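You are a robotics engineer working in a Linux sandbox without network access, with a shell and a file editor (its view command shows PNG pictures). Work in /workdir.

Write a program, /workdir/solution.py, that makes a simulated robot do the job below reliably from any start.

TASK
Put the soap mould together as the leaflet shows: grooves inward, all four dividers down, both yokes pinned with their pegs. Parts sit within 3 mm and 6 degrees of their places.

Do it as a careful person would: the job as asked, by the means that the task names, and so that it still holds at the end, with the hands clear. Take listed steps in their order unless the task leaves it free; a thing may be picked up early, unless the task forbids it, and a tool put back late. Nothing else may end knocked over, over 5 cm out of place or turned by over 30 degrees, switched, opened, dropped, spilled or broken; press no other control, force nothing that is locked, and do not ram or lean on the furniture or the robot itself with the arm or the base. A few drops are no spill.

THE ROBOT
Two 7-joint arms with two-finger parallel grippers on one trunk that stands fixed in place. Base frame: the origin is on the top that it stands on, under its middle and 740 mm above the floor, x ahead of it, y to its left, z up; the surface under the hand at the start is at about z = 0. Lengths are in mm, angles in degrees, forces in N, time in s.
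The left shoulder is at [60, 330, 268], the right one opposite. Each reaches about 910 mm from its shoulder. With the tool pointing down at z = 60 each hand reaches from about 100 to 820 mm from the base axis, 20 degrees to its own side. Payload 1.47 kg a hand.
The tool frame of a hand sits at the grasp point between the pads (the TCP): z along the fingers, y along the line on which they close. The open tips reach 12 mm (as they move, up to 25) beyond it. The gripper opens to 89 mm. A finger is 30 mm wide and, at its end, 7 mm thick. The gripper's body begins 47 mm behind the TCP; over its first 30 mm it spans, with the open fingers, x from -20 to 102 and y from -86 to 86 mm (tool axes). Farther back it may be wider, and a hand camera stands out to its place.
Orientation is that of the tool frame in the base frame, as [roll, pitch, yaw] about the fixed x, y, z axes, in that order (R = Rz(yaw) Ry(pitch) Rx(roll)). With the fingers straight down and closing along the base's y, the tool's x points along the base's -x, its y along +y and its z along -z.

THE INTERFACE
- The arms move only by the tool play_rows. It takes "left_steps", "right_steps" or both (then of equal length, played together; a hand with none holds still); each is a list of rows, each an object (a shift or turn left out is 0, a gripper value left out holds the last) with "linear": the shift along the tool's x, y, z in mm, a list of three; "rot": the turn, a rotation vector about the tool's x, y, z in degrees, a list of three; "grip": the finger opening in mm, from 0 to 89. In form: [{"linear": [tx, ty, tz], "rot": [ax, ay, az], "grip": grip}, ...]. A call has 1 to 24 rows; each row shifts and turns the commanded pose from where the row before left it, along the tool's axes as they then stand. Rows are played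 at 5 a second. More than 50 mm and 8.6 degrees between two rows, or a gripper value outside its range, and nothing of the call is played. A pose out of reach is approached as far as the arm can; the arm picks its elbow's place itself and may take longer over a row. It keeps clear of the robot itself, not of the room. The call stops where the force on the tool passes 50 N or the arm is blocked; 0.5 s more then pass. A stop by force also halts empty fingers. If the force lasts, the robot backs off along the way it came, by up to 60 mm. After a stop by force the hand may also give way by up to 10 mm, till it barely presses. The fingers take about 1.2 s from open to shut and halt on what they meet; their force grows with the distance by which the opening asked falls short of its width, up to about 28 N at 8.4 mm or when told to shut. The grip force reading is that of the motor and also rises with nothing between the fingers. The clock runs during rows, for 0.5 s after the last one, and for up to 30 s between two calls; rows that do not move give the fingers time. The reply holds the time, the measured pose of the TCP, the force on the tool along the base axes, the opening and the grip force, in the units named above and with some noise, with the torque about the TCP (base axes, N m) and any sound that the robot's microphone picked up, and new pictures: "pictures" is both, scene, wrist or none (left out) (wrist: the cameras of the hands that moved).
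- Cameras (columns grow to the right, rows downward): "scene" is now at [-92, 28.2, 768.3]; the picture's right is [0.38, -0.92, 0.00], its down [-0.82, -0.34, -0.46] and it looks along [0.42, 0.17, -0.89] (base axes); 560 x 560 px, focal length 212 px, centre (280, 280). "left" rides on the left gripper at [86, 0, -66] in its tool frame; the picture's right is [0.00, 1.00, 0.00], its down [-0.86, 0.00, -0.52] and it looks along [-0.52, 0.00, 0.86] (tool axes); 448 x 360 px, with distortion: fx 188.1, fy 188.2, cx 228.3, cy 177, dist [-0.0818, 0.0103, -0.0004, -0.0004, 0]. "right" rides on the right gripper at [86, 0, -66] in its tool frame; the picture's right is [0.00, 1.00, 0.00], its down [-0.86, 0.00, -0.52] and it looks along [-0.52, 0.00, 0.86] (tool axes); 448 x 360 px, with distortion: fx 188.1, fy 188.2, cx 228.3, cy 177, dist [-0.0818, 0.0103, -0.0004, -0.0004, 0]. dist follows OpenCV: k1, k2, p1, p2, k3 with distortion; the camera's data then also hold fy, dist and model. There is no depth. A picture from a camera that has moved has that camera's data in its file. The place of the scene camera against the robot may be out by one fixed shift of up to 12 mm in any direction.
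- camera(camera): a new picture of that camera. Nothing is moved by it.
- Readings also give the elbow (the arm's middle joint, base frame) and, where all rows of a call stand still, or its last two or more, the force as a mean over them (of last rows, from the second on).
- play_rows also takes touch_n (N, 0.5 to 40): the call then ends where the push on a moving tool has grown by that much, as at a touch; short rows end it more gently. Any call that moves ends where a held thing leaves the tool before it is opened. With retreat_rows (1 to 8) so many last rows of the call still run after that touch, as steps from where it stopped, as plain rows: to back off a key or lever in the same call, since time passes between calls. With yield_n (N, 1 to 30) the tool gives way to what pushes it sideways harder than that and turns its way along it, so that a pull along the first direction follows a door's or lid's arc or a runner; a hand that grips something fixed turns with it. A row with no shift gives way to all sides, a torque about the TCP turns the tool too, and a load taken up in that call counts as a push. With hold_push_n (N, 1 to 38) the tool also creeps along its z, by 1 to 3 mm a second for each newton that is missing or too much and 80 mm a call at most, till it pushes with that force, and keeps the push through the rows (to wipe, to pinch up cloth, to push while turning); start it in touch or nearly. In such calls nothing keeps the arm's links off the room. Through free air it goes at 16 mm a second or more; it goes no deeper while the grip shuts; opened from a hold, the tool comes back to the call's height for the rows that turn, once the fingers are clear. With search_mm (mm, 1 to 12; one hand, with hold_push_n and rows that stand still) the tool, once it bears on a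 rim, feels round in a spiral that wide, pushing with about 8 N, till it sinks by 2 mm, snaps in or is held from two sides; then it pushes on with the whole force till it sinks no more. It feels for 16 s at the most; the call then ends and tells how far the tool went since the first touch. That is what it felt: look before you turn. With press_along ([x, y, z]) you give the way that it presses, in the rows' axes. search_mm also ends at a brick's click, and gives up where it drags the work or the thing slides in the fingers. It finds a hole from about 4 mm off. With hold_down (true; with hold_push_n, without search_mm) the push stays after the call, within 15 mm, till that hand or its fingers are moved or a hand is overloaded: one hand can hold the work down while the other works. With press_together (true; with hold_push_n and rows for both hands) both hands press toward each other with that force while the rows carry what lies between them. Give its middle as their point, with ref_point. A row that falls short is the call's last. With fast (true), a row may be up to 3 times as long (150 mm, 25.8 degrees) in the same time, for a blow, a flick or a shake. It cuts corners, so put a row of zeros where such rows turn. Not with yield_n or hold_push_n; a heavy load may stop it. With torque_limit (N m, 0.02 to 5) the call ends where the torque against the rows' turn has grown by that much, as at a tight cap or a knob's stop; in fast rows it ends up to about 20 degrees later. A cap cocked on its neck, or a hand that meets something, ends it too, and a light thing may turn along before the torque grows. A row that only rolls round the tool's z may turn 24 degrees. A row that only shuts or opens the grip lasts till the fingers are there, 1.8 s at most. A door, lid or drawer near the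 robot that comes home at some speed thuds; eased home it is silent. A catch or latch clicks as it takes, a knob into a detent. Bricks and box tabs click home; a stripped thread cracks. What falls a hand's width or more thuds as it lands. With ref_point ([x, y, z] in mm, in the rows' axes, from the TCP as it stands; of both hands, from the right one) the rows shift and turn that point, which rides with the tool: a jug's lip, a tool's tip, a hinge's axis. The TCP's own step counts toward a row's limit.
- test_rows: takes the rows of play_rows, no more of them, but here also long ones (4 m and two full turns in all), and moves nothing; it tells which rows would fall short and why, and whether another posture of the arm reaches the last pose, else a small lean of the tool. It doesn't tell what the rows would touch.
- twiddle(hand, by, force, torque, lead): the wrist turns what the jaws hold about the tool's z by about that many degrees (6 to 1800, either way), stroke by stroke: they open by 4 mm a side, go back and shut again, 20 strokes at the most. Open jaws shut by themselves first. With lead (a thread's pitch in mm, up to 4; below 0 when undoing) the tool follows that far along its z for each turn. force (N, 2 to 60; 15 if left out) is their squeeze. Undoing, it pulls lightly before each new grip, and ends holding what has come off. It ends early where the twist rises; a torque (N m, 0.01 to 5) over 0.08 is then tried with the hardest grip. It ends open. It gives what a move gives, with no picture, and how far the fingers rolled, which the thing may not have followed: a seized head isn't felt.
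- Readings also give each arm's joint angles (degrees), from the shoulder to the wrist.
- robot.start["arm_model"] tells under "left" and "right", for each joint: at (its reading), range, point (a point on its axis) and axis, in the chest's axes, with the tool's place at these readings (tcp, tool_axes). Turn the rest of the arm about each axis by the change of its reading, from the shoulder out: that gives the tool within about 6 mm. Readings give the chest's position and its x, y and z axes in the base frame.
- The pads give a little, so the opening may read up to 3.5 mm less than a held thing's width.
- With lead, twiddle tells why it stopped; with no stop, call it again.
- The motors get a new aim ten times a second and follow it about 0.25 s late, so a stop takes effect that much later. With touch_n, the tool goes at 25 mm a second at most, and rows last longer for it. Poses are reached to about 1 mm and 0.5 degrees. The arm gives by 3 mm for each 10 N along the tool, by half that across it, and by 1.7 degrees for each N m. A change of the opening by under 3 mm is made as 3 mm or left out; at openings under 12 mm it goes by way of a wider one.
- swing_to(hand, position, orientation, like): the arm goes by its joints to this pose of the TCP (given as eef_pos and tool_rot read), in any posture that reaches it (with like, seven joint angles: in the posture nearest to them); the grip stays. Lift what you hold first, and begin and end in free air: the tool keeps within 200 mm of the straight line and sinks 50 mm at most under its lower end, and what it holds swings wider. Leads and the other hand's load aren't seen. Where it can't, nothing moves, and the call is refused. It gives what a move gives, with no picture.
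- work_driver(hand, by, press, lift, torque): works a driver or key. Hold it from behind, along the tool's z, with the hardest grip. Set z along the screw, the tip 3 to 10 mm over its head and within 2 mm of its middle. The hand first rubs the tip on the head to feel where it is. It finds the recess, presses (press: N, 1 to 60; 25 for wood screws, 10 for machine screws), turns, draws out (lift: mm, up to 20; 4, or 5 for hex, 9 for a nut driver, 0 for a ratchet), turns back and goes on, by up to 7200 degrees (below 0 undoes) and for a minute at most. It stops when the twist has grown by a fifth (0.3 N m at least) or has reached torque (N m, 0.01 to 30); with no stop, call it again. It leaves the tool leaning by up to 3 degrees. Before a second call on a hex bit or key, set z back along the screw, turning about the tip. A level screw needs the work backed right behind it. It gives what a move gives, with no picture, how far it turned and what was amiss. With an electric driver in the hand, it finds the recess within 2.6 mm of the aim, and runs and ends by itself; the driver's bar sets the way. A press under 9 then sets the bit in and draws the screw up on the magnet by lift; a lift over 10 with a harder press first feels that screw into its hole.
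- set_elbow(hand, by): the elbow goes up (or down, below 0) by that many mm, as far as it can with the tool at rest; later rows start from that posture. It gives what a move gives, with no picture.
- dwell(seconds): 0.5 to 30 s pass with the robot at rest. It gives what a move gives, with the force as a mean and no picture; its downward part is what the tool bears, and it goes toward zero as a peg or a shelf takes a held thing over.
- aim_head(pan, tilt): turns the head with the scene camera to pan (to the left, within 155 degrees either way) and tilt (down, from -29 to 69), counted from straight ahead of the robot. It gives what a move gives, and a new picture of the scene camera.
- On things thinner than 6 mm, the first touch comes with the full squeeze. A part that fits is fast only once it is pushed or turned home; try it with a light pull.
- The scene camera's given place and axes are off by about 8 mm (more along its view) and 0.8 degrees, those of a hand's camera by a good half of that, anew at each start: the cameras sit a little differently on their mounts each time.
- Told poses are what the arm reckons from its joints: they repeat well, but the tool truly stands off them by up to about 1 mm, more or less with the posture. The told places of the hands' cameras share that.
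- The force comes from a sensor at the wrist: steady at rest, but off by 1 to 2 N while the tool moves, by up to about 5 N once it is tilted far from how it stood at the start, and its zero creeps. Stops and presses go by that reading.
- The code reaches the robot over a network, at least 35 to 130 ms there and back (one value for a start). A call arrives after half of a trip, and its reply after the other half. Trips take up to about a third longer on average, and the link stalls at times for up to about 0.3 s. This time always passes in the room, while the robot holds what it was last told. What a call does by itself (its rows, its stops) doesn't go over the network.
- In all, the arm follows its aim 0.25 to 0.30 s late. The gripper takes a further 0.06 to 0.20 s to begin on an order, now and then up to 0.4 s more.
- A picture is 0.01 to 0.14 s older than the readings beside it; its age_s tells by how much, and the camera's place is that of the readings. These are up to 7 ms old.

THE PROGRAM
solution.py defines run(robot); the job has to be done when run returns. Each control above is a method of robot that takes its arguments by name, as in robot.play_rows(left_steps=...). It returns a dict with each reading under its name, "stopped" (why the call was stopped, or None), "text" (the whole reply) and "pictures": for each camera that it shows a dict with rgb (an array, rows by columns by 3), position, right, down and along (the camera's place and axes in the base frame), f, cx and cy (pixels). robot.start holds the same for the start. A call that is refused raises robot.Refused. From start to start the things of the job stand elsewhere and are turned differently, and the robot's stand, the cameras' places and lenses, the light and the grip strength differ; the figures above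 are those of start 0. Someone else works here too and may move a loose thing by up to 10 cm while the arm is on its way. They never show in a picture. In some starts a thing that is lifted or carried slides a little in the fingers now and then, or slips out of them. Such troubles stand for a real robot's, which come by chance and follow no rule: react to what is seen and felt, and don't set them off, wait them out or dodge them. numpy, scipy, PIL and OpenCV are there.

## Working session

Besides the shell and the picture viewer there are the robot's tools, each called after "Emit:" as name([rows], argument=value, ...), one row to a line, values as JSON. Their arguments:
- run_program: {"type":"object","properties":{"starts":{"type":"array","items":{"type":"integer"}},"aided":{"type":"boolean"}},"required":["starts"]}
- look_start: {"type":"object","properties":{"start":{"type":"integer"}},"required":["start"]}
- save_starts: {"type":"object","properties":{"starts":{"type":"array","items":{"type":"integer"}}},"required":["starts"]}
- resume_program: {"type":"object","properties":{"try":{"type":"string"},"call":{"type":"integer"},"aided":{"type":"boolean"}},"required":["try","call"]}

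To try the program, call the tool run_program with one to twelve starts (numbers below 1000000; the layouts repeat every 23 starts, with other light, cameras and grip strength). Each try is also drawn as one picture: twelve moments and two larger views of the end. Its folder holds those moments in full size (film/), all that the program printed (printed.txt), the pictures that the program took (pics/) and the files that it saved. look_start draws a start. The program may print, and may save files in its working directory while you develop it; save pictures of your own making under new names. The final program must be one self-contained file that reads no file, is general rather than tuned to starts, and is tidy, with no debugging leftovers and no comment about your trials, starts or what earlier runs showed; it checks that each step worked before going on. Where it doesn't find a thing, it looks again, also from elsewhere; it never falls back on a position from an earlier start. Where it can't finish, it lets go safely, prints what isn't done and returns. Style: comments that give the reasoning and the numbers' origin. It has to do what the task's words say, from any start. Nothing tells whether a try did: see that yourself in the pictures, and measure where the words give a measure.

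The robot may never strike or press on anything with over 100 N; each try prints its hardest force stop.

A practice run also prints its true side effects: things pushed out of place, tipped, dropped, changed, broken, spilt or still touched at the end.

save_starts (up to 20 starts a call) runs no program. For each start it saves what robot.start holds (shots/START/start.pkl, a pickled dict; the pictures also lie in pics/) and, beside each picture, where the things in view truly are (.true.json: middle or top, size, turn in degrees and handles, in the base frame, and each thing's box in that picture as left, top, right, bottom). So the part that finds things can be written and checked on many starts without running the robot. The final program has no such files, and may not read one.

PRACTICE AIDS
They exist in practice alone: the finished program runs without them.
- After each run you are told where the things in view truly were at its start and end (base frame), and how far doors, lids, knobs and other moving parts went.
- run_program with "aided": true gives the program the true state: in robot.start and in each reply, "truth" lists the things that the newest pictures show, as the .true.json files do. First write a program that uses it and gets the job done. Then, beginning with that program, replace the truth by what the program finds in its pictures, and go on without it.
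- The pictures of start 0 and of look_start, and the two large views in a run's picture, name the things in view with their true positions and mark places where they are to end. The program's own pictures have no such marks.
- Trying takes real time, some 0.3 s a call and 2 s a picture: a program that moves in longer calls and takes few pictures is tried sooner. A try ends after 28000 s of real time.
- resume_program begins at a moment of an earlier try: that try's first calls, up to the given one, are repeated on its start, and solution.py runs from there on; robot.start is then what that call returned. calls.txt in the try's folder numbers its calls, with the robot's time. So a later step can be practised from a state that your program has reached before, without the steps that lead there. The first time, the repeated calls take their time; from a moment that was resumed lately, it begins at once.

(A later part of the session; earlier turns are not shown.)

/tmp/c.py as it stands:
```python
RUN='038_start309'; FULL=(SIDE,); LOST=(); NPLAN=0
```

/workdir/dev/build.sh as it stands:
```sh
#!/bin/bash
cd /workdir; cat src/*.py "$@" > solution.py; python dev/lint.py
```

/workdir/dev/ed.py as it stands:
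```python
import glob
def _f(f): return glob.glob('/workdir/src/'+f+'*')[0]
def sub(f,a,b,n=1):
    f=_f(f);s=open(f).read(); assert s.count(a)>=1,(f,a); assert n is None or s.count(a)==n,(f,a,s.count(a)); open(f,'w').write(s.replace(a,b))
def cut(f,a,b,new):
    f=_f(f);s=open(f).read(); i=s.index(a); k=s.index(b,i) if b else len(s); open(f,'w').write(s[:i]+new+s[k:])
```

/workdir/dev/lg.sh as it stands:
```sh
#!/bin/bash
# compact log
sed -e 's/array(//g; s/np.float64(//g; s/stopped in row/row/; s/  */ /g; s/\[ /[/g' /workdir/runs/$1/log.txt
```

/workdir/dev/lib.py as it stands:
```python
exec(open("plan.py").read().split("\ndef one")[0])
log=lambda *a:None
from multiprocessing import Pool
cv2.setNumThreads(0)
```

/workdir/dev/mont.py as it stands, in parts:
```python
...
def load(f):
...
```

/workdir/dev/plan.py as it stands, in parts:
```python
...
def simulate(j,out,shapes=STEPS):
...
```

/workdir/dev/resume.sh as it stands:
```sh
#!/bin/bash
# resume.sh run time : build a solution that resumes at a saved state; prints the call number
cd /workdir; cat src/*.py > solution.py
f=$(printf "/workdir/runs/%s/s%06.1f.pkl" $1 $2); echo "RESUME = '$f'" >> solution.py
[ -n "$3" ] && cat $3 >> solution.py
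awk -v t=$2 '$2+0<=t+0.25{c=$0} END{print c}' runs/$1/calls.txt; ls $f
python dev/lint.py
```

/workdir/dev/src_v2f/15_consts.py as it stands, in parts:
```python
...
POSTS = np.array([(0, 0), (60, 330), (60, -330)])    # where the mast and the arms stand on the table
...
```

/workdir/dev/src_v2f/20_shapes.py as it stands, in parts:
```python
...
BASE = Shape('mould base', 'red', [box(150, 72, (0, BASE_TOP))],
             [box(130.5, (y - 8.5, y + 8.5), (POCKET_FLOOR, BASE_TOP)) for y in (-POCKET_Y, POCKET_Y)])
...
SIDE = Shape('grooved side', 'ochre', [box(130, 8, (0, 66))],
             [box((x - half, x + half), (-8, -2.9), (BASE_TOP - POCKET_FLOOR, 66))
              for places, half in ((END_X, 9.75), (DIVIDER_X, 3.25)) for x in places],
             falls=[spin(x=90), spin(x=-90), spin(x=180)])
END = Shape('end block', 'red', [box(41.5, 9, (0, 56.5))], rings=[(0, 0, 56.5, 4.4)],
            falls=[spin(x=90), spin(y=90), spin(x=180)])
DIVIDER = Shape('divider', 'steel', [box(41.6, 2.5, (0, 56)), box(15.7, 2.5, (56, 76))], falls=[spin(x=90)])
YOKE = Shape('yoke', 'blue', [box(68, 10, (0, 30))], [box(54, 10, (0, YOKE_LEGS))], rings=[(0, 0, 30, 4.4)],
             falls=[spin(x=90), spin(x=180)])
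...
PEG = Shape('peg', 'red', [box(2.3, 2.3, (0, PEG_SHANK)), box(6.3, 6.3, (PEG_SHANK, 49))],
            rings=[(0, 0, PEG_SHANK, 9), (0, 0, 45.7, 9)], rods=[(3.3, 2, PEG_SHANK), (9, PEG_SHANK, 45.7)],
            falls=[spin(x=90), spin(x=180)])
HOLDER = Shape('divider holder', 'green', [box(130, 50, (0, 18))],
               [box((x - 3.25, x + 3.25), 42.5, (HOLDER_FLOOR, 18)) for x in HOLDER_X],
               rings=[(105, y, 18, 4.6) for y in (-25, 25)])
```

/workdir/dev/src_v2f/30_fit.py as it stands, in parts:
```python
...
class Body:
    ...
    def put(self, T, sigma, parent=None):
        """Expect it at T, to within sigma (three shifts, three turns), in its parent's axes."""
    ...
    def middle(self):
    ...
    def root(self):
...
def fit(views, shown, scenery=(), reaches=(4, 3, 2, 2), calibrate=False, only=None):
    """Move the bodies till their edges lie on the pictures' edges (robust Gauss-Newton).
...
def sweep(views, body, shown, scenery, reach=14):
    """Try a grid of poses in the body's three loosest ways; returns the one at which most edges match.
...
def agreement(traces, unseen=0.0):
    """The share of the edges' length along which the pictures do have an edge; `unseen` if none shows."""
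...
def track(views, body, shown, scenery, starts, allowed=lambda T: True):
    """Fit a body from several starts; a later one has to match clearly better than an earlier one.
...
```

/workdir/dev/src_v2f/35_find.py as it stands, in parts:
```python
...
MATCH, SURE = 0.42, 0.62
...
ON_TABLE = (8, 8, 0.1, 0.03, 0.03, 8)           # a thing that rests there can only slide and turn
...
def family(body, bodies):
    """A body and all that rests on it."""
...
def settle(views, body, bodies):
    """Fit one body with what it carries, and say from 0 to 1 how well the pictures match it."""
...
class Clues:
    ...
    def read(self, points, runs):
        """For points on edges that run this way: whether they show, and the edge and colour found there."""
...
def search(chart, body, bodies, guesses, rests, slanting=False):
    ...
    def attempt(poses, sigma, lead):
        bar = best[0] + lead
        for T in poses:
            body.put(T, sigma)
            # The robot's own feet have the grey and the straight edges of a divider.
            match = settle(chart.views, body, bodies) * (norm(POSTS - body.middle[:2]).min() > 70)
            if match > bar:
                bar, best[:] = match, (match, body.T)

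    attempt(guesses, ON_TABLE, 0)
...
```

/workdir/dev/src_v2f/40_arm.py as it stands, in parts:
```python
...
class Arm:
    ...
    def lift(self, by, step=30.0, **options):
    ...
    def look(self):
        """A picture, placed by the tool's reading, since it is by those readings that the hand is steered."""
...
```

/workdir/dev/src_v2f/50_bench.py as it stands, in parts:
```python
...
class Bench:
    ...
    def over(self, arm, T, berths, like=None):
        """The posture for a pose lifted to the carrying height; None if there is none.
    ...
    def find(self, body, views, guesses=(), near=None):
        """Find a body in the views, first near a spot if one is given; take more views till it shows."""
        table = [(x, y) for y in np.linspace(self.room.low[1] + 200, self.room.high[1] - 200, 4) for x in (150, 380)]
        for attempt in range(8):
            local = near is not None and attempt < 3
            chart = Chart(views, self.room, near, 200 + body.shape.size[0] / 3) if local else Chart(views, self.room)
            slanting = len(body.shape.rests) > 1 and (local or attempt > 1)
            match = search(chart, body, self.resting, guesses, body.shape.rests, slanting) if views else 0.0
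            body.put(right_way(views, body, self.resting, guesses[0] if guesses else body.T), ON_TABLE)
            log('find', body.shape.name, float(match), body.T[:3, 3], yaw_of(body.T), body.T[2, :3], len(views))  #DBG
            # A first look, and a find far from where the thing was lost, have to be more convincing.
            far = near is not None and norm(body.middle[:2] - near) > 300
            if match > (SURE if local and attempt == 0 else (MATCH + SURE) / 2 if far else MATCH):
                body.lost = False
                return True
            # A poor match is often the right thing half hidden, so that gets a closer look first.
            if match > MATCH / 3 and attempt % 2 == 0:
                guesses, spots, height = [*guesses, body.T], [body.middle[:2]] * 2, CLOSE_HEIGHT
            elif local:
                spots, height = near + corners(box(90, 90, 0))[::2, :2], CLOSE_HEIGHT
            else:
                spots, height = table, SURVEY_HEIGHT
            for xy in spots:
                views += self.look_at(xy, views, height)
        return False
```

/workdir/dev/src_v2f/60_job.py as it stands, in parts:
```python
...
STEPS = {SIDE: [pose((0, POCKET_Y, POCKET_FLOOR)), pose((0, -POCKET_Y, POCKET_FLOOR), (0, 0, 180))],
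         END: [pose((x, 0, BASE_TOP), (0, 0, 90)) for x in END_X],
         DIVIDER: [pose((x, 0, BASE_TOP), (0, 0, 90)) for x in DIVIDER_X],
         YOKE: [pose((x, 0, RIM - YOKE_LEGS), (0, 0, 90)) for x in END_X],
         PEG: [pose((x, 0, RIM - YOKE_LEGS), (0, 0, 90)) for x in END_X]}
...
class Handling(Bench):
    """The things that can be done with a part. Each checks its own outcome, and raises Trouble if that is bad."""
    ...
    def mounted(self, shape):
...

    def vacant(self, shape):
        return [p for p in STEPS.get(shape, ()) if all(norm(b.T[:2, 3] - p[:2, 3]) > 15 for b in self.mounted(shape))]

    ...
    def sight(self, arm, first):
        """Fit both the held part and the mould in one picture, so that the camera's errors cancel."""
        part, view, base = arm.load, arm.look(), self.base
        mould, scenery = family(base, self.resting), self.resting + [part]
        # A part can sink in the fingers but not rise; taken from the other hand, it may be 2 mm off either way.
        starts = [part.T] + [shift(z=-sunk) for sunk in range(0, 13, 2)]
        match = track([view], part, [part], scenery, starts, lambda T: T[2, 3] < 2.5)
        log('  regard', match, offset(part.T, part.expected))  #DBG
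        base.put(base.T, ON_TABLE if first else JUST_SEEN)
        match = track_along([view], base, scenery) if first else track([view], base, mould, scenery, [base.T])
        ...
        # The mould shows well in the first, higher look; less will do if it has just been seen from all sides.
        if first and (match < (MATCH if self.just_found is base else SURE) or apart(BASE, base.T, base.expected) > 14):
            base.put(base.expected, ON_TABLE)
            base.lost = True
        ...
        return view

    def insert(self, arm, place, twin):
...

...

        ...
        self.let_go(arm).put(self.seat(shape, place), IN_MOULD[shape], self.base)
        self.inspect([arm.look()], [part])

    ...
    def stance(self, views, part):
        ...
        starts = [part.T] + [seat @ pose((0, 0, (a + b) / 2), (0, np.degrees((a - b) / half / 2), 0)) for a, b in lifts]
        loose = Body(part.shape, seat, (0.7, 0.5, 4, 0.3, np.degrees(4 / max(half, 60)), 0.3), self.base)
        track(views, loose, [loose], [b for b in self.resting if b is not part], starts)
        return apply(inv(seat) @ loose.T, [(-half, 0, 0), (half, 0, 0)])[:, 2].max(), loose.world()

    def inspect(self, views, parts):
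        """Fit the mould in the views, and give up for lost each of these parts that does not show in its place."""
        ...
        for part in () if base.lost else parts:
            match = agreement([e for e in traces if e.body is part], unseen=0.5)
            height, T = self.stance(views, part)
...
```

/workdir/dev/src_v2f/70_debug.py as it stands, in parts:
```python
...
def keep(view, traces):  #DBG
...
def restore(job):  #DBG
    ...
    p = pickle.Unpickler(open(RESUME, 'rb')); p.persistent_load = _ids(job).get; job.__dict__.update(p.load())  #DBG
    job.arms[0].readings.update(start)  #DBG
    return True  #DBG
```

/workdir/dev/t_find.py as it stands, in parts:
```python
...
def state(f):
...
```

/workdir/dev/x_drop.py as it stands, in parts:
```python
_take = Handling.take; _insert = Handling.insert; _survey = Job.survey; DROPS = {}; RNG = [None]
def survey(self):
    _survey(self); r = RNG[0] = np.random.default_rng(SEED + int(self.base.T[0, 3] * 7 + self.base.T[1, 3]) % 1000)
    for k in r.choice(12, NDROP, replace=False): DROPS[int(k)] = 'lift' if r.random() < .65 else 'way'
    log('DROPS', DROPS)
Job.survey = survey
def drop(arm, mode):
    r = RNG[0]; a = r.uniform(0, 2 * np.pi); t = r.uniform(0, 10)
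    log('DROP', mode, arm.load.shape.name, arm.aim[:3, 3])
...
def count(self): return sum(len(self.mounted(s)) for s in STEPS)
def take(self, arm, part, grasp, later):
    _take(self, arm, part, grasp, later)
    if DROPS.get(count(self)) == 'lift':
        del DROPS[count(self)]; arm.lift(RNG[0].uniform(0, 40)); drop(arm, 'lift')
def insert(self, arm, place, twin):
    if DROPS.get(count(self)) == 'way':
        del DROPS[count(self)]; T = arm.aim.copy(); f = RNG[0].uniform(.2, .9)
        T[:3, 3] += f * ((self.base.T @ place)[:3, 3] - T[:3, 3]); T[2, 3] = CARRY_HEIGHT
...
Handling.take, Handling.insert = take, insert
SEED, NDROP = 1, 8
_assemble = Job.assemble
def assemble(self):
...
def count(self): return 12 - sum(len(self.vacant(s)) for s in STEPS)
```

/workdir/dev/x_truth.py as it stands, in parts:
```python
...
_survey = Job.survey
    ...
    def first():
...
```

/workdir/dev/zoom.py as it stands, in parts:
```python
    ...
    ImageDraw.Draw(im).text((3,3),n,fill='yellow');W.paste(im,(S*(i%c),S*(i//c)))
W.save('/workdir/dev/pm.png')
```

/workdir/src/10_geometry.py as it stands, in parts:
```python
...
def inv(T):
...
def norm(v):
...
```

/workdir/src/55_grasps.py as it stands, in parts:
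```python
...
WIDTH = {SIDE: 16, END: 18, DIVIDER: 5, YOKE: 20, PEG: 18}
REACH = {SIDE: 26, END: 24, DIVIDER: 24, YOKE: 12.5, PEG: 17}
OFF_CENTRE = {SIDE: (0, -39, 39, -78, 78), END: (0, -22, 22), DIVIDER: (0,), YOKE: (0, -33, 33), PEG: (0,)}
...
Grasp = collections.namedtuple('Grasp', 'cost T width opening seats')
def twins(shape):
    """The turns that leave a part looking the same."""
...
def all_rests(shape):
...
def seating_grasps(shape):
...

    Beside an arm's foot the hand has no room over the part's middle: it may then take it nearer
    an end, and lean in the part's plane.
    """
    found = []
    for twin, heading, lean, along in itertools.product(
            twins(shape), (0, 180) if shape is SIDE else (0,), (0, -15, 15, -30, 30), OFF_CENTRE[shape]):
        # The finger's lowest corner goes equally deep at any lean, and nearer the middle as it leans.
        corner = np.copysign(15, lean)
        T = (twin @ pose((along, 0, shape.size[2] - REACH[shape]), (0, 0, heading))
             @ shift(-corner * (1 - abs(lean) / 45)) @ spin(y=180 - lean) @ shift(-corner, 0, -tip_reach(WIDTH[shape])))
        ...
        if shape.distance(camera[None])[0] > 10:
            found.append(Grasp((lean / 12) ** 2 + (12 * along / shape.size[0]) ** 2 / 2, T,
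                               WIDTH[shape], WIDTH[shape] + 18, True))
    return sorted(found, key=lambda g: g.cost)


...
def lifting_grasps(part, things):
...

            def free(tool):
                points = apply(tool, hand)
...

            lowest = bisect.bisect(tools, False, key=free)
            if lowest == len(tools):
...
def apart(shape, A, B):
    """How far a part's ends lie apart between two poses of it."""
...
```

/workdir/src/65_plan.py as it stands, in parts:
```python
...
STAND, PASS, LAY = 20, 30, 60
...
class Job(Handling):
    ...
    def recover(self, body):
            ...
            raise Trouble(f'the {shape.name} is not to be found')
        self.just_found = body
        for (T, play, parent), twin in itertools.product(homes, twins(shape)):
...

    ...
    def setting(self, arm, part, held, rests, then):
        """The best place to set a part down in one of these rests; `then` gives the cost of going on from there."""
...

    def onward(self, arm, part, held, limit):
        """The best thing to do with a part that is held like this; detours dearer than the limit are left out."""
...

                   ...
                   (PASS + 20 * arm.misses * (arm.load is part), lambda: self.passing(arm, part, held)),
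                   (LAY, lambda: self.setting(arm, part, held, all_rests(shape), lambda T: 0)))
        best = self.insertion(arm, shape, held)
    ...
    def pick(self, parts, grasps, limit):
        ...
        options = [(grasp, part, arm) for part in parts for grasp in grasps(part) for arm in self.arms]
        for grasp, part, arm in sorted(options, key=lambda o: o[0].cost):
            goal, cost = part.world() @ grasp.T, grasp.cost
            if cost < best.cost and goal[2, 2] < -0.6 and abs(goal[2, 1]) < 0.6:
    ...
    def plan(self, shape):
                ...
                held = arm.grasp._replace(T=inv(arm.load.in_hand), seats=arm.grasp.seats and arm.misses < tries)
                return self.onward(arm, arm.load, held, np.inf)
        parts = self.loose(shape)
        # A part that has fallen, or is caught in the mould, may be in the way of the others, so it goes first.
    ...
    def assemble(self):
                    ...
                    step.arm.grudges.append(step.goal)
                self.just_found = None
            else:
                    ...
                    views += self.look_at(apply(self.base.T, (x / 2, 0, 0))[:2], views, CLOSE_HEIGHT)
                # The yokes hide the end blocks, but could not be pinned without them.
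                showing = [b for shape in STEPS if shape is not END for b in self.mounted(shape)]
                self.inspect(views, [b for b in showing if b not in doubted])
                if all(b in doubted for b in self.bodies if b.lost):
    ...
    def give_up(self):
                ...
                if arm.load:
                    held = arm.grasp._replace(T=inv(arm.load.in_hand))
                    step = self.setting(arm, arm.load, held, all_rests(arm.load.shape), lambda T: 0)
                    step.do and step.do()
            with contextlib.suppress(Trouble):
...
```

```bash
cd /workdir/dev; cat > /tmp/e.py <<'E'
import sys; sys.path.insert(0,'/workdir/dev')
from ed import *
sub('55','REACH = {SIDE: 26, END: 24, DIVIDER: 24, YOKE: 12.5, PEG: 17}','REACH = {SIDE: (26,), END: (24,), DIVIDER: (24, 11), YOKE: (12.5,), PEG: (17,)}')
sub('55','''    an end, and lean in the part's plane.
''','''    an end, and lean in the part's plane. A divider that leans on another is taken by the end of its tab.
''')
sub('55','''    for twin, heading, lean, along in itertools.product(
            twins(shape), (0, 180) if shape is SIDE else (0,), (0, -15, 15, -30, 30), OFF_CENTRE[shape]):''','''    for twin, heading, lean, along, reach in itertools.product(
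            twins(shape), (0, 180) if shape is SIDE else (0,), (0, -15, 15, -30, 30), OFF_CENTRE[shape], REACH[shape]):''')
sub('55','shape.size[2] - REACH[shape])','shape.size[2] - reach)')
sub('55','''            found.append(Grasp((lean / 12) ** 2 + (12 * along / shape.size[0]) ** 2 / 2, T,
                               WIDTH[shape], WIDTH[shape] + 18, True))''','''            cost = (lean / 12) ** 2 + (12 * along / shape.size[0]) ** 2 / 2 + REACH[shape][0] - reach
            found.append(Grasp(cost, T, WIDTH[shape], WIDTH[shape] + 18, True))''')
# children
sub('60','self.just_found = None','self.just_found = set()                 # what has been seen from all sides since the last deed')
sub('60','self.just_found is base','base in self.just_found')
sub('65','self.just_found = body','self.just_found.add(body)')
sub('65','self.just_found = None','self.just_found.clear()')
sub('60','self.inspect([arm.look()], [part])','self.inspect([arm.look()], self.base, [part])')
sub('60','0.3), self.base)\n        track(views, loose','0.3), part.parent)\n        track(views, loose')
cut('60','    def inspect(','            match = agreement([e','''    def inspect(self, views, root, parts):
        """Fit the base or holder with its load, and give up for lost each of these parts that is not in its place."""
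        shown = family(root, self.resting)
        root.put(root.T, ON_TABLE)
        track(views, root, shown, self.resting, [root.T, sweep(views, root, shown, self.resting)])
        traces = fit(views, shown, self.resting, (3, 2, 2))
        log('  ', keep(views[0], [e for e in traces if e.view is views[0]]))  #DBG
        root.lost = agreement(traces) < MATCH
        for part in () if root.lost else parts:
''')
sub('60','''    def vacant(self, shape):''','''    def showing(self, root):
        """The parts on the base or holder. The yokes hide the end blocks, but could not be pinned without them."""
        return [b for b in family(root, self.bodies)[1:] if not (b.shape is END and self.mounted(YOKE))]

    def vacant(self, shape):''')
sub('65','''                # The yokes hide the end blocks, but could not be pinned without them.
                showing = [b for shape in STEPS if shape is not END for b in self.mounted(shape)]
                self.inspect(views, [b for b in showing if b not in doubted])''','''                self.inspect(views, self.base, [b for b in self.showing(self.base) if b not in doubted])''')
sub('65','''        self.just_found.add(body)
''','''        self.just_found.add(body)
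        # Whatever has moved the base or holder, or spoilt its picture, may have upset what it carries.
        if self.showing(body):
            self.inspect(views, body, self.showing(body))
''')
sub('35','''            # The robot's own feet have the grey and the straight edges of a divider.
            match = settle(chart.views, body, bodies) * (norm(POSTS - body.middle[:2]).min() > 70)
            if match > bar:''','''            match = settle(chart.views, body, bodies)
            # Its like is not it, and the robot's own feet have the grey and the straight edges of a divider.
            taken = any(b.shape is shape and norm(b.middle - body.middle) < 8 for b in others)
            if match > bar and not taken and norm(POSTS - body.middle[:2]).min() > 70:''')
sub('70','''    job.arms[0].readings.update(start)  #DBG''','''    job.arms[0].readings.update(start); job.just_found = job.just_found if isinstance(job.just_found, set) else set()  #DBG''')
E
python /tmp/e.py; OMP_NUM_THREADS=1 python t_b.py 2>&1 | grep -v "^  "; cat > x_n.py <<'E'
_plan = Job.plan
def plan(self, shape):
    if shape is UNTIL: raise SystemExit
    return _plan(self, shape)
Job.plan = plan
E
cd ..; (cat dev/x_n.py; echo UNTIL=YOKE) > /tmp/c.py; bash dev/resume.sh 046_start300 598.6 /tmp/c.py; tail -2 runs/046_start300/calls.txt
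```

```text
divider [ 222.19 -449.92    2.58] 76 0.6s
44.981635905015125 ('right', array([ 215.89, -451.1 ,   18.47]), array([-0.25, -0.05, -0.97]), False) 1.9069652557373047
divider [327.78  46.56  59.32] 208 1.8s
14.41042656414941 ('left', array([330.46,  61.23, 109.09]), array([-0.05, -0.28, -0.96]), True) 39.069095849990845
grooved side [276. -83.  28.] 8 0.5s
61.91634717454755 ('left', array([386.98, -18.92,  51.65]), array([-0.61, -0.35, -0.71]), False) 2.648071527481079
310 598.6 s camera
/workdir/runs/046_start300/s0598.6.pkl
BAD {('bisect', 1565), ('args of free', 1222), ('args of free', 1240), ('args of free', 1232)}
unused: ['HOLDER_FLOOR']
309 598.6 s play_rows
310 598.6 s camera
```

Emit:
resume_program(try="046_start300", call=310)

```text
start 300: the program ran to its end; ended at 804 s after 119 calls; force stops 0; side effects: none; picture: runs/048_start300/film.png
truly, at the start (base frame, mm): mould base middle [231.0, -117.0, 10.0], turned -176.0 degrees; grooved side middle [282.0, 299.0, 33.0], turned 79.0 degrees; end block middle [401.0, 275.0, 28.0], turned 105.0 degrees; blue yoke middle [432.0, 124.0, 15.0], turned 3.0 degrees; grooved side middle [247.0, -408.0, 33.0], turned -90.0 degrees; end block middle [165.0, 137.0, 28.0], turned -86.0 degrees; blue yoke middle [460.0, 420.0, 15.0], turned -25.0 degrees; locking peg middle [499.0, -363.0, 25.0], turned 5.0 degrees; divider middle [350.0, -299.0, 42.0], turned -89.0 degrees; divider middle [350.0, -349.0, 42.0], turned -89.0 degrees; divider middle [351.0, -399.0, 42.0], turned -89.0 degrees; divider middle [351.0, -449.0, 42.0], turned -89.0 degrees; divider holder middle [351.0, -404.0, 9.0], turned -89.0 degrees; leaflet middle [606.0, -106.0, 133.0], turned -94.0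 degrees
truly, at the end (base frame, mm): mould base middle [231.0, -114.0, 10.0], turned -176.0 degrees; grooved side middle [229.0, -68.0, 44.0], turned 4.0 degrees; end block middle [335.0, -108.0, 48.0], turned 3.0 degrees; blue yoke middle [432.0, 124.0, 15.0], turned 3.0 degrees; locking peg middle [163.0, -461.0, 25.0], turned 160.0 degrees; grooved side middle [234.0, -160.0, 44.0], turned -176.0 degrees; end block middle [127.0, -121.0, 48.0], turned -177.0 degrees; blue yoke middle [460.0, 420.0, 15.0], turned -25.0 degrees; locking peg middle [499.0, -363.0, 25.0], turned 5.0 degrees; divider middle [212.0, -116.0, 58.0], turned 4.0 degrees; divider middle [174.0, -117.0, 58.0], turned 4.0 degrees; divider middle [290.0, -110.0, 58.0], turned 4.0 degrees; divider middle [251.0, -113.0, 58.0], turned 4.0 degrees; divider holder middle [351.0, -404.0, 9.0], turned -89.0 degrees; soap pot middle [630.0, 440.0, 65.0], turned -82.0 degrees; leaflet middle [606.0, -106.0, 133.0], turned -94.0 degrees
```

```bash
cd /workdir; bash dev/lg.sh 048_start300 | grep -vE "marks|^ k0|regard|^ base" | cut -c1-150 | head -60; (cat dev/x_n.py; echo UNTIL=YOKE) > /tmp/c.py; bash dev/resume.sh 045_start311 513.7 /tmp/c.py; cat dev/lint.py
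```

```text
@598.6
plan divider 44.98 ('right', 'take', [215.89, -451.1 , 18.47]), [-0.25, -0.05, -0.97]), -169.3746831798942)) 3s
check divider 0.93 [0.41 -0.14 0.07 -0. -0. 0.26]
feel row 10 (r [0.4 0.16 -3.22 0.11 -0.07 -0.11] 1.86
grip 83.10 [-0.1 0.1 1. ] [0.6 -0.14 -1.02 0.02 -0.08 -0.18]
@619.6
plan divider 31.49 ('right', 'hand_over', [329.59, -20.51, 268.33]), [-0.03, 0.55, -0.84]), -91.30293611284058)) 1s
over 0.60 [1.53 0.65 0.54 -0.1 -0.24 -0.17] None k002
grip 5.10 [-1.3 2.5 -0.3] [0.71 0.62 0.66 -0.04 0.06 0.16]
 handed [-1.1 2. -0.3] 4.80
@642.6
plan divider 0.92 ('left', 'insert', [289.41, -110.6 , 97.87]), [0., -0., -1.]), -86.0)) 0s
 push -0.10
 down None [-0.4 -0.2 0.3] 0.23
 placed divider 0.91 [58.83 0.23 20.01] [0.01 0.1 0.12] height 0.18
@685.7
plan divider 1.51 ('right', 'take', [349.07, -298.04, 80.95]), [0., 0., -1.]), 1.0535449631705627)) 0s
check divider holder 0.78 [0.14 -1.55 0.83 -0.15 0. -0.44]
grip 4.80 [-0.5 0.8 0.2] [-0.19 -0.35 0.39 0.26 0.05 -0.23]
@712.3
plan divider 1.04 ('right', 'insert', [211.45, -116.49, 97.43]), [-0., -0., -1.]), 93.67983382092613)) 0s
 push 0.10
 down None [-0.1 0.6 1.1] 0.98
 placed divider 0.91 [-19.64 -0.98 20.03] [0.04 0.08 -0.19] height 0.66
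@748.5
plan divider 1.64 ('right', 'take', [349.96, -348.58, 81.65]), [0.01, -0. , -1. ]), 0.8357964334438541)) 0s
check divider holder 0.82 [-0.08 -0.26 0.46 0.01 -0.01 -0. ]
grip 4.80 [0. 0.8 0.4] [-0.17 0.07 0.22 -0.07 0.05 -0.1 ]
@766.8
plan divider 1.40 ('right', 'insert', [173.8 , -118.09, 97.35]), [0., -0., -1.]), 93.51963868381186)) 0s
 push 0.00
 down None [-0.4 0.7 1. ] -0.65
 placed divider 0.92 [-58.43 0.79 19.99] [-0.11 0.18 -0.14] height -0.82
@803.7
263 513.7 s camera
/workdir/runs/045_start311/s0513.7.pkl
BAD {('bisect', 1565), ('args of free', 1232), ('args of free', 1222), ('args of free', 1240)}
unused: ['HOLDER_FLOOR']
import ast,builtins,symtable,numpy as np,cv2,itertools,functools,contextlib,pickle,time,io
from scipy import ndimage
from scipy.spatial.transform import Rotation
src=open('/workdir/solution.py').read();tree=ast.parse(src)
defined=set()
for n in ast.walk(tree):
    if isinstance(n,(ast.FunctionDef,ast.ClassDef)): defined.add(n.name)
    if isinstance(n,ast.Attribute) and isinstance(n.ctx,ast.Store): defined.add(n.attr)
    if isinstance(n,ast.ClassDef):
        for m in ast.walk(n):
            if isinstance(m,ast.Name) and isinstance(m.ctx,ast.Store) and m.id.isupper(): defined.add(m.id)
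ok=set('yaws Counter play_rows swing_to camera dwell test_rows Refused start __dict__ set_elbow cost width seats goal do arm _replace at func'.split())
for o in(np,np.linalg,np.random,np.random.Generator,np.ndarray,cv2,list,dict,str,set,Rotation,ndimage,itertools,functools,contextlib,pickle,pickle.Pickler,pickle.Unpickler,time,io.TextIOWrapper): ok|=set(dir(o))
bad={(n.attr,n.lineno) for n in ast.walk(tree) if isinstance(n,ast.Attribute) and n.attr not in defined|ok}
top=symtable.symtable(src,'s','exec');G={s.get_name() for s in top.get_symbols() if s.is_assigned() or s.is_imported() or s.is_namespace()}|set(dir(builtins))
used=set()
def walk(t):
    for s in t.get_symbols():
        if s.is_referenced(): used.add(s.get_name())
        if s.is_global() and s.is_referenced() and s.get_name() not in G: bad.add((s.get_name(),t.get_name()))
    for c in t.get_children(): walk(c)
walk(top)
# calls with the wrong number of arguments
fn={}
for n in ast.walk(tree):
    if isinstance(n,ast.FunctionDef): fn.setdefault(n.name,[]).append(n)
for n in ast.walk(tree):
    if isinstance(n,ast.Call) and not any(isinstance(a,ast.Starred) for a in n.args):
        name=getattr(n.func,'attr',getattr(n.func,'id',None))
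        if name in fn and name not in dir(np)+dir(list)+['__init__','dump','load','over','seat','norm','apply']:
            def fits(f):
                a=[x.arg for x in f.args.args if x.arg!='self'];need=a[:len(a)-len(f.args.defaults)]
                kw={k.arg for k in n.keywords}
                return (len(n.args)<=len(a) or f.args.vararg) and all(x in kw for x in need[len(n.args):]) and (f.args.kwarg or kw<=set(a))
            if not any(map(fits,fn[name])): bad.add(('args of '+name,n.lineno))
attrs={n.attr for n in ast.walk(tree) if isinstance(n,ast.Attribute) and isinstance(n.ctx,ast.Load)}
print('BAD',bad) if bad else print('lint ok')
print('unused:',sorted((defined|G-set(dir(builtins)))-used-attrs-{'run','__init__','persistent_id','persistent_load'}))
```

Emit:
resume_program(try="045_start311", call=263)

```text
start 311: the program ran to its end; ended at 703 s after 101 calls; force stops 0; side effects: none; picture: runs/049_start311/film.png
truly, at the start (base frame, mm): mould base middle [291.0, 316.0, 10.0], turned 93.0 degrees; grooved side middle [235.0, 638.0, 33.0], turned 82.0 degrees; end block middle [355.0, 730.0, 28.0], turned 4.0 degrees; blue yoke middle [390.0, 610.0, 15.0], turned -98.0 degrees; locking peg middle [540.0, 73.0, 25.0], turned 166.0 degrees; grooved side middle [148.0, 93.0, 33.0], turned -75.0 degrees; blue yoke middle [414.0, 807.0, 15.0], turned -19.0 degrees; locking peg middle [201.0, -116.0, 25.0], turned 180.0 degrees; divider middle [316.0, 100.0, 42.0], turned -91.0 degrees; divider middle [316.0, 50.0, 42.0], turned -91.0 degrees; divider middle [315.0, 0.0, 42.0], turned -91.0 degrees; divider middle [315.0, -50.0, 42.0], turned -91.0 degrees; divider holder middle [315.0, -5.0, 9.0], turned -91.0 degrees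; leaflet middle [638.0, 321.0, 133.0], turned -85.0 degrees; soap pot middle [630.0, 790.0, 65.0], turned -82.0 degrees
truly, at the end (base frame, mm): mould base middle [293.0, 319.0, 10.0], turned 93.0 degrees; grooved side middle [338.0, 321.0, 44.0], turned -87.0 degrees; end block middle [299.0, 215.0, 48.0], turned -87.0 degrees; blue yoke middle [390.0, 610.0, 15.0], turned -98.0 degrees; locking peg middle [540.0, 73.0, 25.0], turned 166.0 degrees; grooved side middle [247.0, 317.0, 44.0], turned 93.0 degrees; end block middle [287.0, 423.0, 48.0], turned 93.0 degrees; locking peg middle [201.0, -116.0, 25.0], turned 180.0 degrees; divider middle [294.0, 299.0, 58.0], turned -87.0 degrees; divider middle [290.0, 377.0, 58.0], turned -87.0 degrees; divider middle [292.0, 339.0, 58.0], turned -87.0 degrees; divider middle [296.0, 261.0, 58.0], turned -87.0 degrees; divider holder middle [315.0, -5.0, 9.0], turned -91.0 degrees; leaflet middle [638.0, 321.0, 133.0], turned -85.0 degrees
```

```bash
cd /workdir; bash dev/lg.sh 049_start311 | grep -vE "marks|^ k0|regard|^ base" | cut -c1-150 | head -60; sed -i 's/pickle,time,io$/pickle,time,io,bisect/; s/contextlib,pickle,pickle.Pickler/contextlib,bisect,pickle,pickle.Pickler/' dev/lint.py; sed -i 's/def free(tool):/def clear(tool):/; s/key=free)/key=clear)/' src/55*; ls runs/047*/s*.pkl; (cat dev/x_n.py; echo UNTIL=DIVIDER) > /tmp/c.py; t=$(ls runs/047*/s*.pkl | sed 's/.*\/s0*//; s/.pkl//'); bash dev/resume.sh 047_start309 $t /tmp/c.py; tail -1 runs/047*/calls.txt
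```

```text
@513.7
plan divider 14.41 ('left', 'take', [330.46, 61.23, 109.09]), [-0.05, -0.28, -0.96]), -0.1397423648345829)) 60s
check divider 0.78 [0.35 0.96 -0. 0. -0. -1.19]
grip 4.70 [0.4 -0.6 -0.1] [0.4 -0.37 -0.51 0.11 0.05 0.03]
@556.4
plan divider 0.74 ('left', 'insert', [292.41, 338.5 , 109.38]), [-0., -0., -1.]), 3.0000000000000098)) 0s
 push 0.30
 down None [-1.2 0.1 0.3] 4.15
 placed divider 0.96 [-19.66 0.05 19.96] [-0.02 -0.01 0.34] height -1.27
@589.8
plan divider 1.72 ('left', 'take', [315.74, 50.09, 80.94]), [0., 0., -1.]), -1.0608297788025438)) 1s
check divider holder 0.83 [0.29 -0.13 -0.32 0.01 0.01 0.37]
grip 4.70 [-0.1 0.2 0.1] [0.47 -0.07 -0.45 0.01 -0.09 0.05]
@611.1
plan divider 1.44 ('left', 'insert', [289.96, 377.4 , 96.39]), [0., 0., -1.]), 3.158138534718176)) 0s
 push 0.20
 down None [-0.2 0.2 -0.3] 2.78
 placed divider 0.96 [-58.42 0.55 19.94] [-0.04 0.21 0.49] height -1.80
@646.0
plan divider 1.78 ('left', 'take', [316.44, 99.83, 80.61]), [0., 0., -1.]), -0.7226897742891079)) 1s
check divider holder 0.91 [-0.11 0. -0.07 0.01 0. 0.03]
grip 4.70 [0.4 0.2 -0.3] [-0.14 0.31 0.61 -0.01 -0.01 0.08]
@666.4
plan divider 1.60 ('left', 'insert', [293.65, 299.53, 97.34]), [0., 0., -1.]), 3.0829075452283603)) 0s
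 push -0.40
 down None [-0.1 0.3 0.3] 1.40
 placed divider 0.93 [19.74 -0.09 19.98] [0.02 0.09 0.3 ] height -0.61
@702.7
runs/047_start309/s0195.6.pkl
94 195.6 s camera
/workdir/runs/047_start309/s0195.6.pkl
lint ok
unused: ['HOLDER_FLOOR']
97 225.7 s camera
```

```bash
cd /workdir/dev; cat > /tmp/e.py <<'E'
import sys; sys.path.insert(0,'/workdir/dev')
from ed import *
sub('65','''    def onward(self''','''    def laying(self, arm, part, held):
        return self.setting(arm, part, held, all_rests(part.shape), lambda T: 0)

    def onward(self''')
sub('65','(LAY, lambda: self.setting(arm, part, held, all_rests(shape), lambda T: 0)))','(LAY, lambda: self.laying(arm, part, held)))')
sub('65','''                return self.onward(arm, arm.load, held, np.inf)
''','''                # A part of an earlier step that has come out of its place goes first.
                due = arm.load.shape is shape
                return self.onward(arm, arm.load, held, np.inf) if due else self.laying(arm, arm.load, held)
''')
sub('65','''                    held = arm.grasp._replace(T=inv(arm.load.in_hand))
                    step = self.setting(arm, arm.load, held, all_rests(arm.load.shape), lambda T: 0)
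''','''                    step = self.laying(arm, arm.load, arm.grasp._replace(T=inv(arm.load.in_hand)))
''')
E
python /tmp/e.py; cd ..; bash dev/resume.sh 047_start309 195.6 /tmp/c.py
```

```text
94 195.6 s camera
/workdir/runs/047_start309/s0195.6.pkl
lint ok
unused: ['HOLDER_FLOOR']
```

Emit:
resume_program(try="047_start309", call=97)

```text
start 309: the program ran to its end; ended at 882 s after 273 calls; force stops 0; side effects: none; picture: runs/050_start309/film.png
truly, at the start (base frame, mm): mould base middle [275.0, -64.0, 10.0], turned -150.0 degrees; grooved side middle [235.0, 240.0, 33.0], turned 90.0 degrees; end block middle [493.0, 151.0, 28.0], turned -68.0 degrees; blue yoke middle [106.0, 104.0, 15.0], turned -92.0 degrees; locking peg middle [444.0, -331.0, 25.0], turned -132.0 degrees; grooved side middle [189.0, -350.0, 33.0], turned -106.0 degrees; end block middle [461.0, 341.0, 28.0], turned -9.0 degrees; blue yoke middle [387.0, 220.0, 15.0], turned -37.0 degrees; locking peg middle [392.0, -614.0, 25.0], turned 75.0 degrees; divider middle [350.0, -264.0, 42.0], turned -89.0 degrees; divider middle [351.0, -314.0, 42.0], turned -89.0 degrees; divider middle [352.0, -364.0, 42.0], turned -89.0 degrees; divider middle [353.0, -414.0, 42.0], turned -89.0 degrees; leaflet middle [625.0, -146.0, 133.0], turned -91.0 degrees; divider holder middle [352.0, -369.0, 9.0], turned -89.0 degrees; soap pot middle [630.0, 390.0, 65.0], turned -82.0 degrees
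truly, at the end (base frame, mm): mould base middle [270.0, -66.0, 10.0], turned -150.0 degrees; grooved side middle [293.0, -106.0, 44.0], turned -150.0 degrees; end block middle [361.0, -15.0, 48.0], turned -150.0 degrees; blue yoke middle [106.0, 104.0, 15.0], turned -92.0 degrees; locking peg middle [444.0, -331.0, 25.0], turned -132.0 degrees; grooved side middle [247.0, -27.0, 44.0], turned 30.0 degrees; end block middle [179.0, -117.0, 48.0], turned 30.0 degrees; blue yoke middle [391.0, 231.0, 15.0], turned -36.0 degrees; locking peg middle [392.0, -614.0, 25.0], turned 75.0 degrees; divider middle [350.0, -264.0, 42.0], turned -89.0 degrees; divider middle [351.0, -314.0, 42.0], turned -89.0 degrees; divider middle [352.0, -364.0, 42.0], turned -89.0 degrees; divider middle [353.0, -414.0, 42.0], turned -89.0 degrees; divider holder middle [352.0, -369.0, 9.0], turned -89.0 degrees; leaflet middle [625.0, -146.0, 133.0], turned -91.0 degrees
Trying again: the mould does not show where it was.
Trying again: the grooved side was not handed over: it does not show as it should.
Trying again: the grooved side was not handed over: it does not show as it should.
```

```bash
cd /workdir; bash dev/lg.sh 050_start309 | grep -vE "marks|^ k0|regard" | cut -c1-150 | head -90
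```

```text
@225.7
plan end block 0.54 ('left', 'take', [493.9 , 150.99, 57.13]), [-0., 0., -1.]), -158.04643274711188)) 1s
check end block 0.88 [-1.32 0.34 0.01 -0. 0. -0.17]
grip 18.10 [0.3 -0.1 0.4] [0.77 -0.58 -0.02 -0.04 0.1 0.21]
@249.4
plan end block 0.39 ('left', 'insert', [356.99, -13.47, 77.3 ]), [0., -0., -1.]), -59.999999999999986)) 0s
 base 0.57 [-0.89 -0.34 -0.6 ]
TROUBLE the mould does not show where it was
@255.2
find mould base 0.39 [266.43 -66.74 -0.94] 29.47 [0. -0. 1.] 4
find mould base 0.39 [266.47 -66.68 -0.7 ] 29.49 [0. -0. 1.] 6
find mould base 0.41 [266.52 -66.71 -0.54] 29.50 [0. -0. 1.] 10
find mould base 0.41 [266.47 -66.74 -0.55] 29.49 [0. -0. 1.] 12
find mould base 0.42 [266.5 -66.73 -0.51] 29.49 [0. -0. 1.] 18
find mould base 0.43 [266.51 -66.76 -0.52] 29.50 [0. -0. 1.] 20
 placed grooved side 0.90 [-0.55 45.58 11.08] [0.05 0.03 -0.16] height 0.18
 placed grooved side 0.13 [-0.05 -45.41 10.88] [-0.1 0.02 -0.58] height 9.29
@479.9
find grooved side 0.87 [292.21 -112.06 27.52] -150.11 [-0. 1. -0.] 4
@527.2
plan grooved side 2.10 ('left', 'put_down', [450.29, 120.54, 56.66]), [0., -0., -1.]), -89.77638584114742)) 0s
put [0.71 0.06 0.74 0.14 0.06 0.08] [0.4 0.1 0.1]
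@565.8
plan grooved side 75.47 ('left', 'take', [386.83, -19.51, 54.09]), [-0.61, -0.35, -0.71]), -150.25480254873676)) 3s
check grooved side 0.89 [-0.14 0.88 0.09 -0.01 0.03 -0.03]
feel None [0.75 -0.13 -4.74 -0.02 -0.09 0.04] 1.63
grip 65.90 [-1.4 -0.2 0.1] [0.55 0.07 -1.14 -0.02 -0.09 0.04]
@589.7
plan grooved side 30.52 ('left', 'hand_over', [302.07, 57.85, 300.7 ]), [-0.12, -0.78, -0.62]), -9.180121104265567)) 2s
over 0.10 [-0.73 -1.04 1.39 0.22 0.39 -0.15] None k004
TROUBLE the grooved side was not handed over: it does not show as it should
@609.4
plan grooved side 50.58 ('left', 'hand_over', [302.07, 157.85, 300.7 ]), [-0.12, -0.78, -0.62]), -9.180121104265567)) 2s
over 0.14 [-0.42 -1.03 1.86 0.31 0.13 0.06] None k005
TROUBLE the grooved side was not handed over: it does not show as it should
@627.5
plan grooved side 64.98 ('left', 'put_down', [265.66, 248.55, 33.43]), [0.35, 0.61, -0.71]), 60.00000000000001)) 0s
put [-0.16 0.35 0.97 -0.03 0.1 -0.23] [0.4 1.2 1.2]
@650.6
find grooved side 0.88 [297.73 369.28 7.81] 59.69 [-0. 1. -0.] 4
@672.4
plan grooved side 39.07 ('left', 'take', [355.24, 402.27, 19.91]), [-0., 0., -1.]), 59.6935023276618)) 12s
check grooved side 0.88 [0.08 -0.23 -0.07 -0. 0. -0.14]
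feel row 14 (l [-0.2 -0.19 -5.76 0.08 -0.06 0.05] 4.99
grip 65.90 [0.3 0.4 0. ] [-0.2 -0.19 -0.26 0.08 -0.06 -0.05]
@712.3
plan grooved side 32.04 ('left', 'hand_over', [372.83, -73.03, 273.54]), [0.17, -0.66, -0.73]), 14.202389595651825)) 1s
over 0.86 [-0.3 0.32 0.08 -0.1 -0.1 -0.22] None k007
grip 16.00 [0.6 1.3 -1.2] [-0.21 -0.43 0.3 -0.13 0.17 -0.11]
 handed [0.8 1.6 -1.2] 16.00
@738.0
plan grooved side 0.21 ('right', 'insert', [323.31, -86.71, 75.77]), [0., -0., -1.]), 29.58166613606671)) 0s
 base 0.91 [0.16 0. 0.13]
 base 0.72 [0.29 -0.39 -0.03]
 down False [0.5 0.5 0. ] 0.38
 placed grooved side 0.90 [0.16 -45.47 11.1 ] [-0.17 0.03 -0. ] height 0.66
@770.0
plan end block 0.53 ('right', 'take', [450. , 120. , 57.32]), [-0., -0., -1.]), 89.99999999999999)) 1s
check end block 0.91 [1.31 -0.13 0. 0. -0. 0.32]
grip 18.10 [0.5 0.5 -0.5] [0.39 0.15 -0.21 -0.11 -0.09 0.18]
@786.3
plan end block 0.40 ('right', 'insert', [360.56, -15.06, 76.52]), [0., 0., -1.]), -60.382252881132445)) 0s
 base 0.92 [-0.02 0.1 0.04]
 base 0.67 [-0.2 -0.38 -0.03]
 push 0.10
 down None [0.3 0.4 -0.1] 0.83
 placed end block 0.97 [103.95 -0.85 20.02] [0.05 0.13 -0.22] height 0.96
@823.7
plan end block 6.98 ('left', 'take', [461.13, 339.92, 60.29]), [0.04, 0.26, -0.97]), -99.05879622875912)) 1s
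check end block 0.90 [-1.46 -0.9 -0. 0.01 -0. -0.39]
grip 18.10 [0.4 0.6 0.2] [-0.07 -0.74 0.36 -0.02 0.11 -0.13]
@844.5
plan end block 4.75 ('left', 'insert', [180.26, -120.37, 80.01]), [-0.13, 0.22, -0.97]), -60.290512384881715)) 0s
 base 0.77 [1.01 0.41 -0.13]
 base 0.55 [-0.05 -0.06 0.07]
 push -0.20
 down None [0.2 0.6 0.4] 0.70
 placed end block 0.95 [-104.42 0.62 20.2 ] [0. 0.02 -0.03] height 1.82
@881.9
```

```bash
cd /workdir/dev; cat > /tmp/e.py <<'E'
import sys; sys.path.insert(0,'/workdir/dev')
from ed import *
sub('50','''            if match > (SURE if local and attempt == 0 else (MATCH + SURE) / 2 if far else MATCH):
''','''            needed = SURE if local and attempt == 0 else (MATCH + SURE) / 2 if far else MATCH
            # A base or holder that has stayed where it was matches poorly if a part on it has fallen over.
            if attempt and local and body.shape in (BASE, HOLDER) and apart(body.shape, body.T, guesses[0]) < 5:
                needed = 0.3
            if match > needed:
''')
sub('65','key=lambda o: o[0].cost):\n            goal, cost = part','key=lambda o: (not o[0].seats, o[0].cost)):\n            goal, cost = part')
E
python /tmp/e.py; python - <<'E'
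s=open('/workdir/dev/x_drop.py').read()
a=s.index("def survey");b=s.index("Job.survey = survey")
s=s[:a]+'''def survey(self):
    _survey(self); r = RNG[0] = np.random.default_rng(SEED + int(self.base.T[0, 3] * 7 + self.base.T[1, 3]) % 1000)
    for k in range(12): DROPS[k] = 2 if 4 <= k < 8 else int(r.random() < POTHER)
    log('DROPS', DROPS)
'''+s[b:]
a=s.index("def take");b=s.index("SEED, NDROP")
s=s[:a]+'''def take(self, arm, part, grasp, later):
    _take(self, arm, part, grasp, later)
    if DROPS.get(count(self)) and grasp.seats:
        DROPS[count(self)] -= 1; arm.lift(RNG[0].uniform(-35, 90)); drop(arm, 'lift')
Handling.take = take
SEED, POTHER = 1, 0.25
'''+s[s.index("_assemble = "):]
s=s.replace("t = r.uniform(0, 10)","t = r.uniform(0, 7)")
open('/workdir/dev/x_drop2.py','w').write(s)
E
cd ..
bash dev/build.sh dev/x_drop2.py
```

```text
lint ok
unused: ['HOLDER_FLOOR', '_insert']
```

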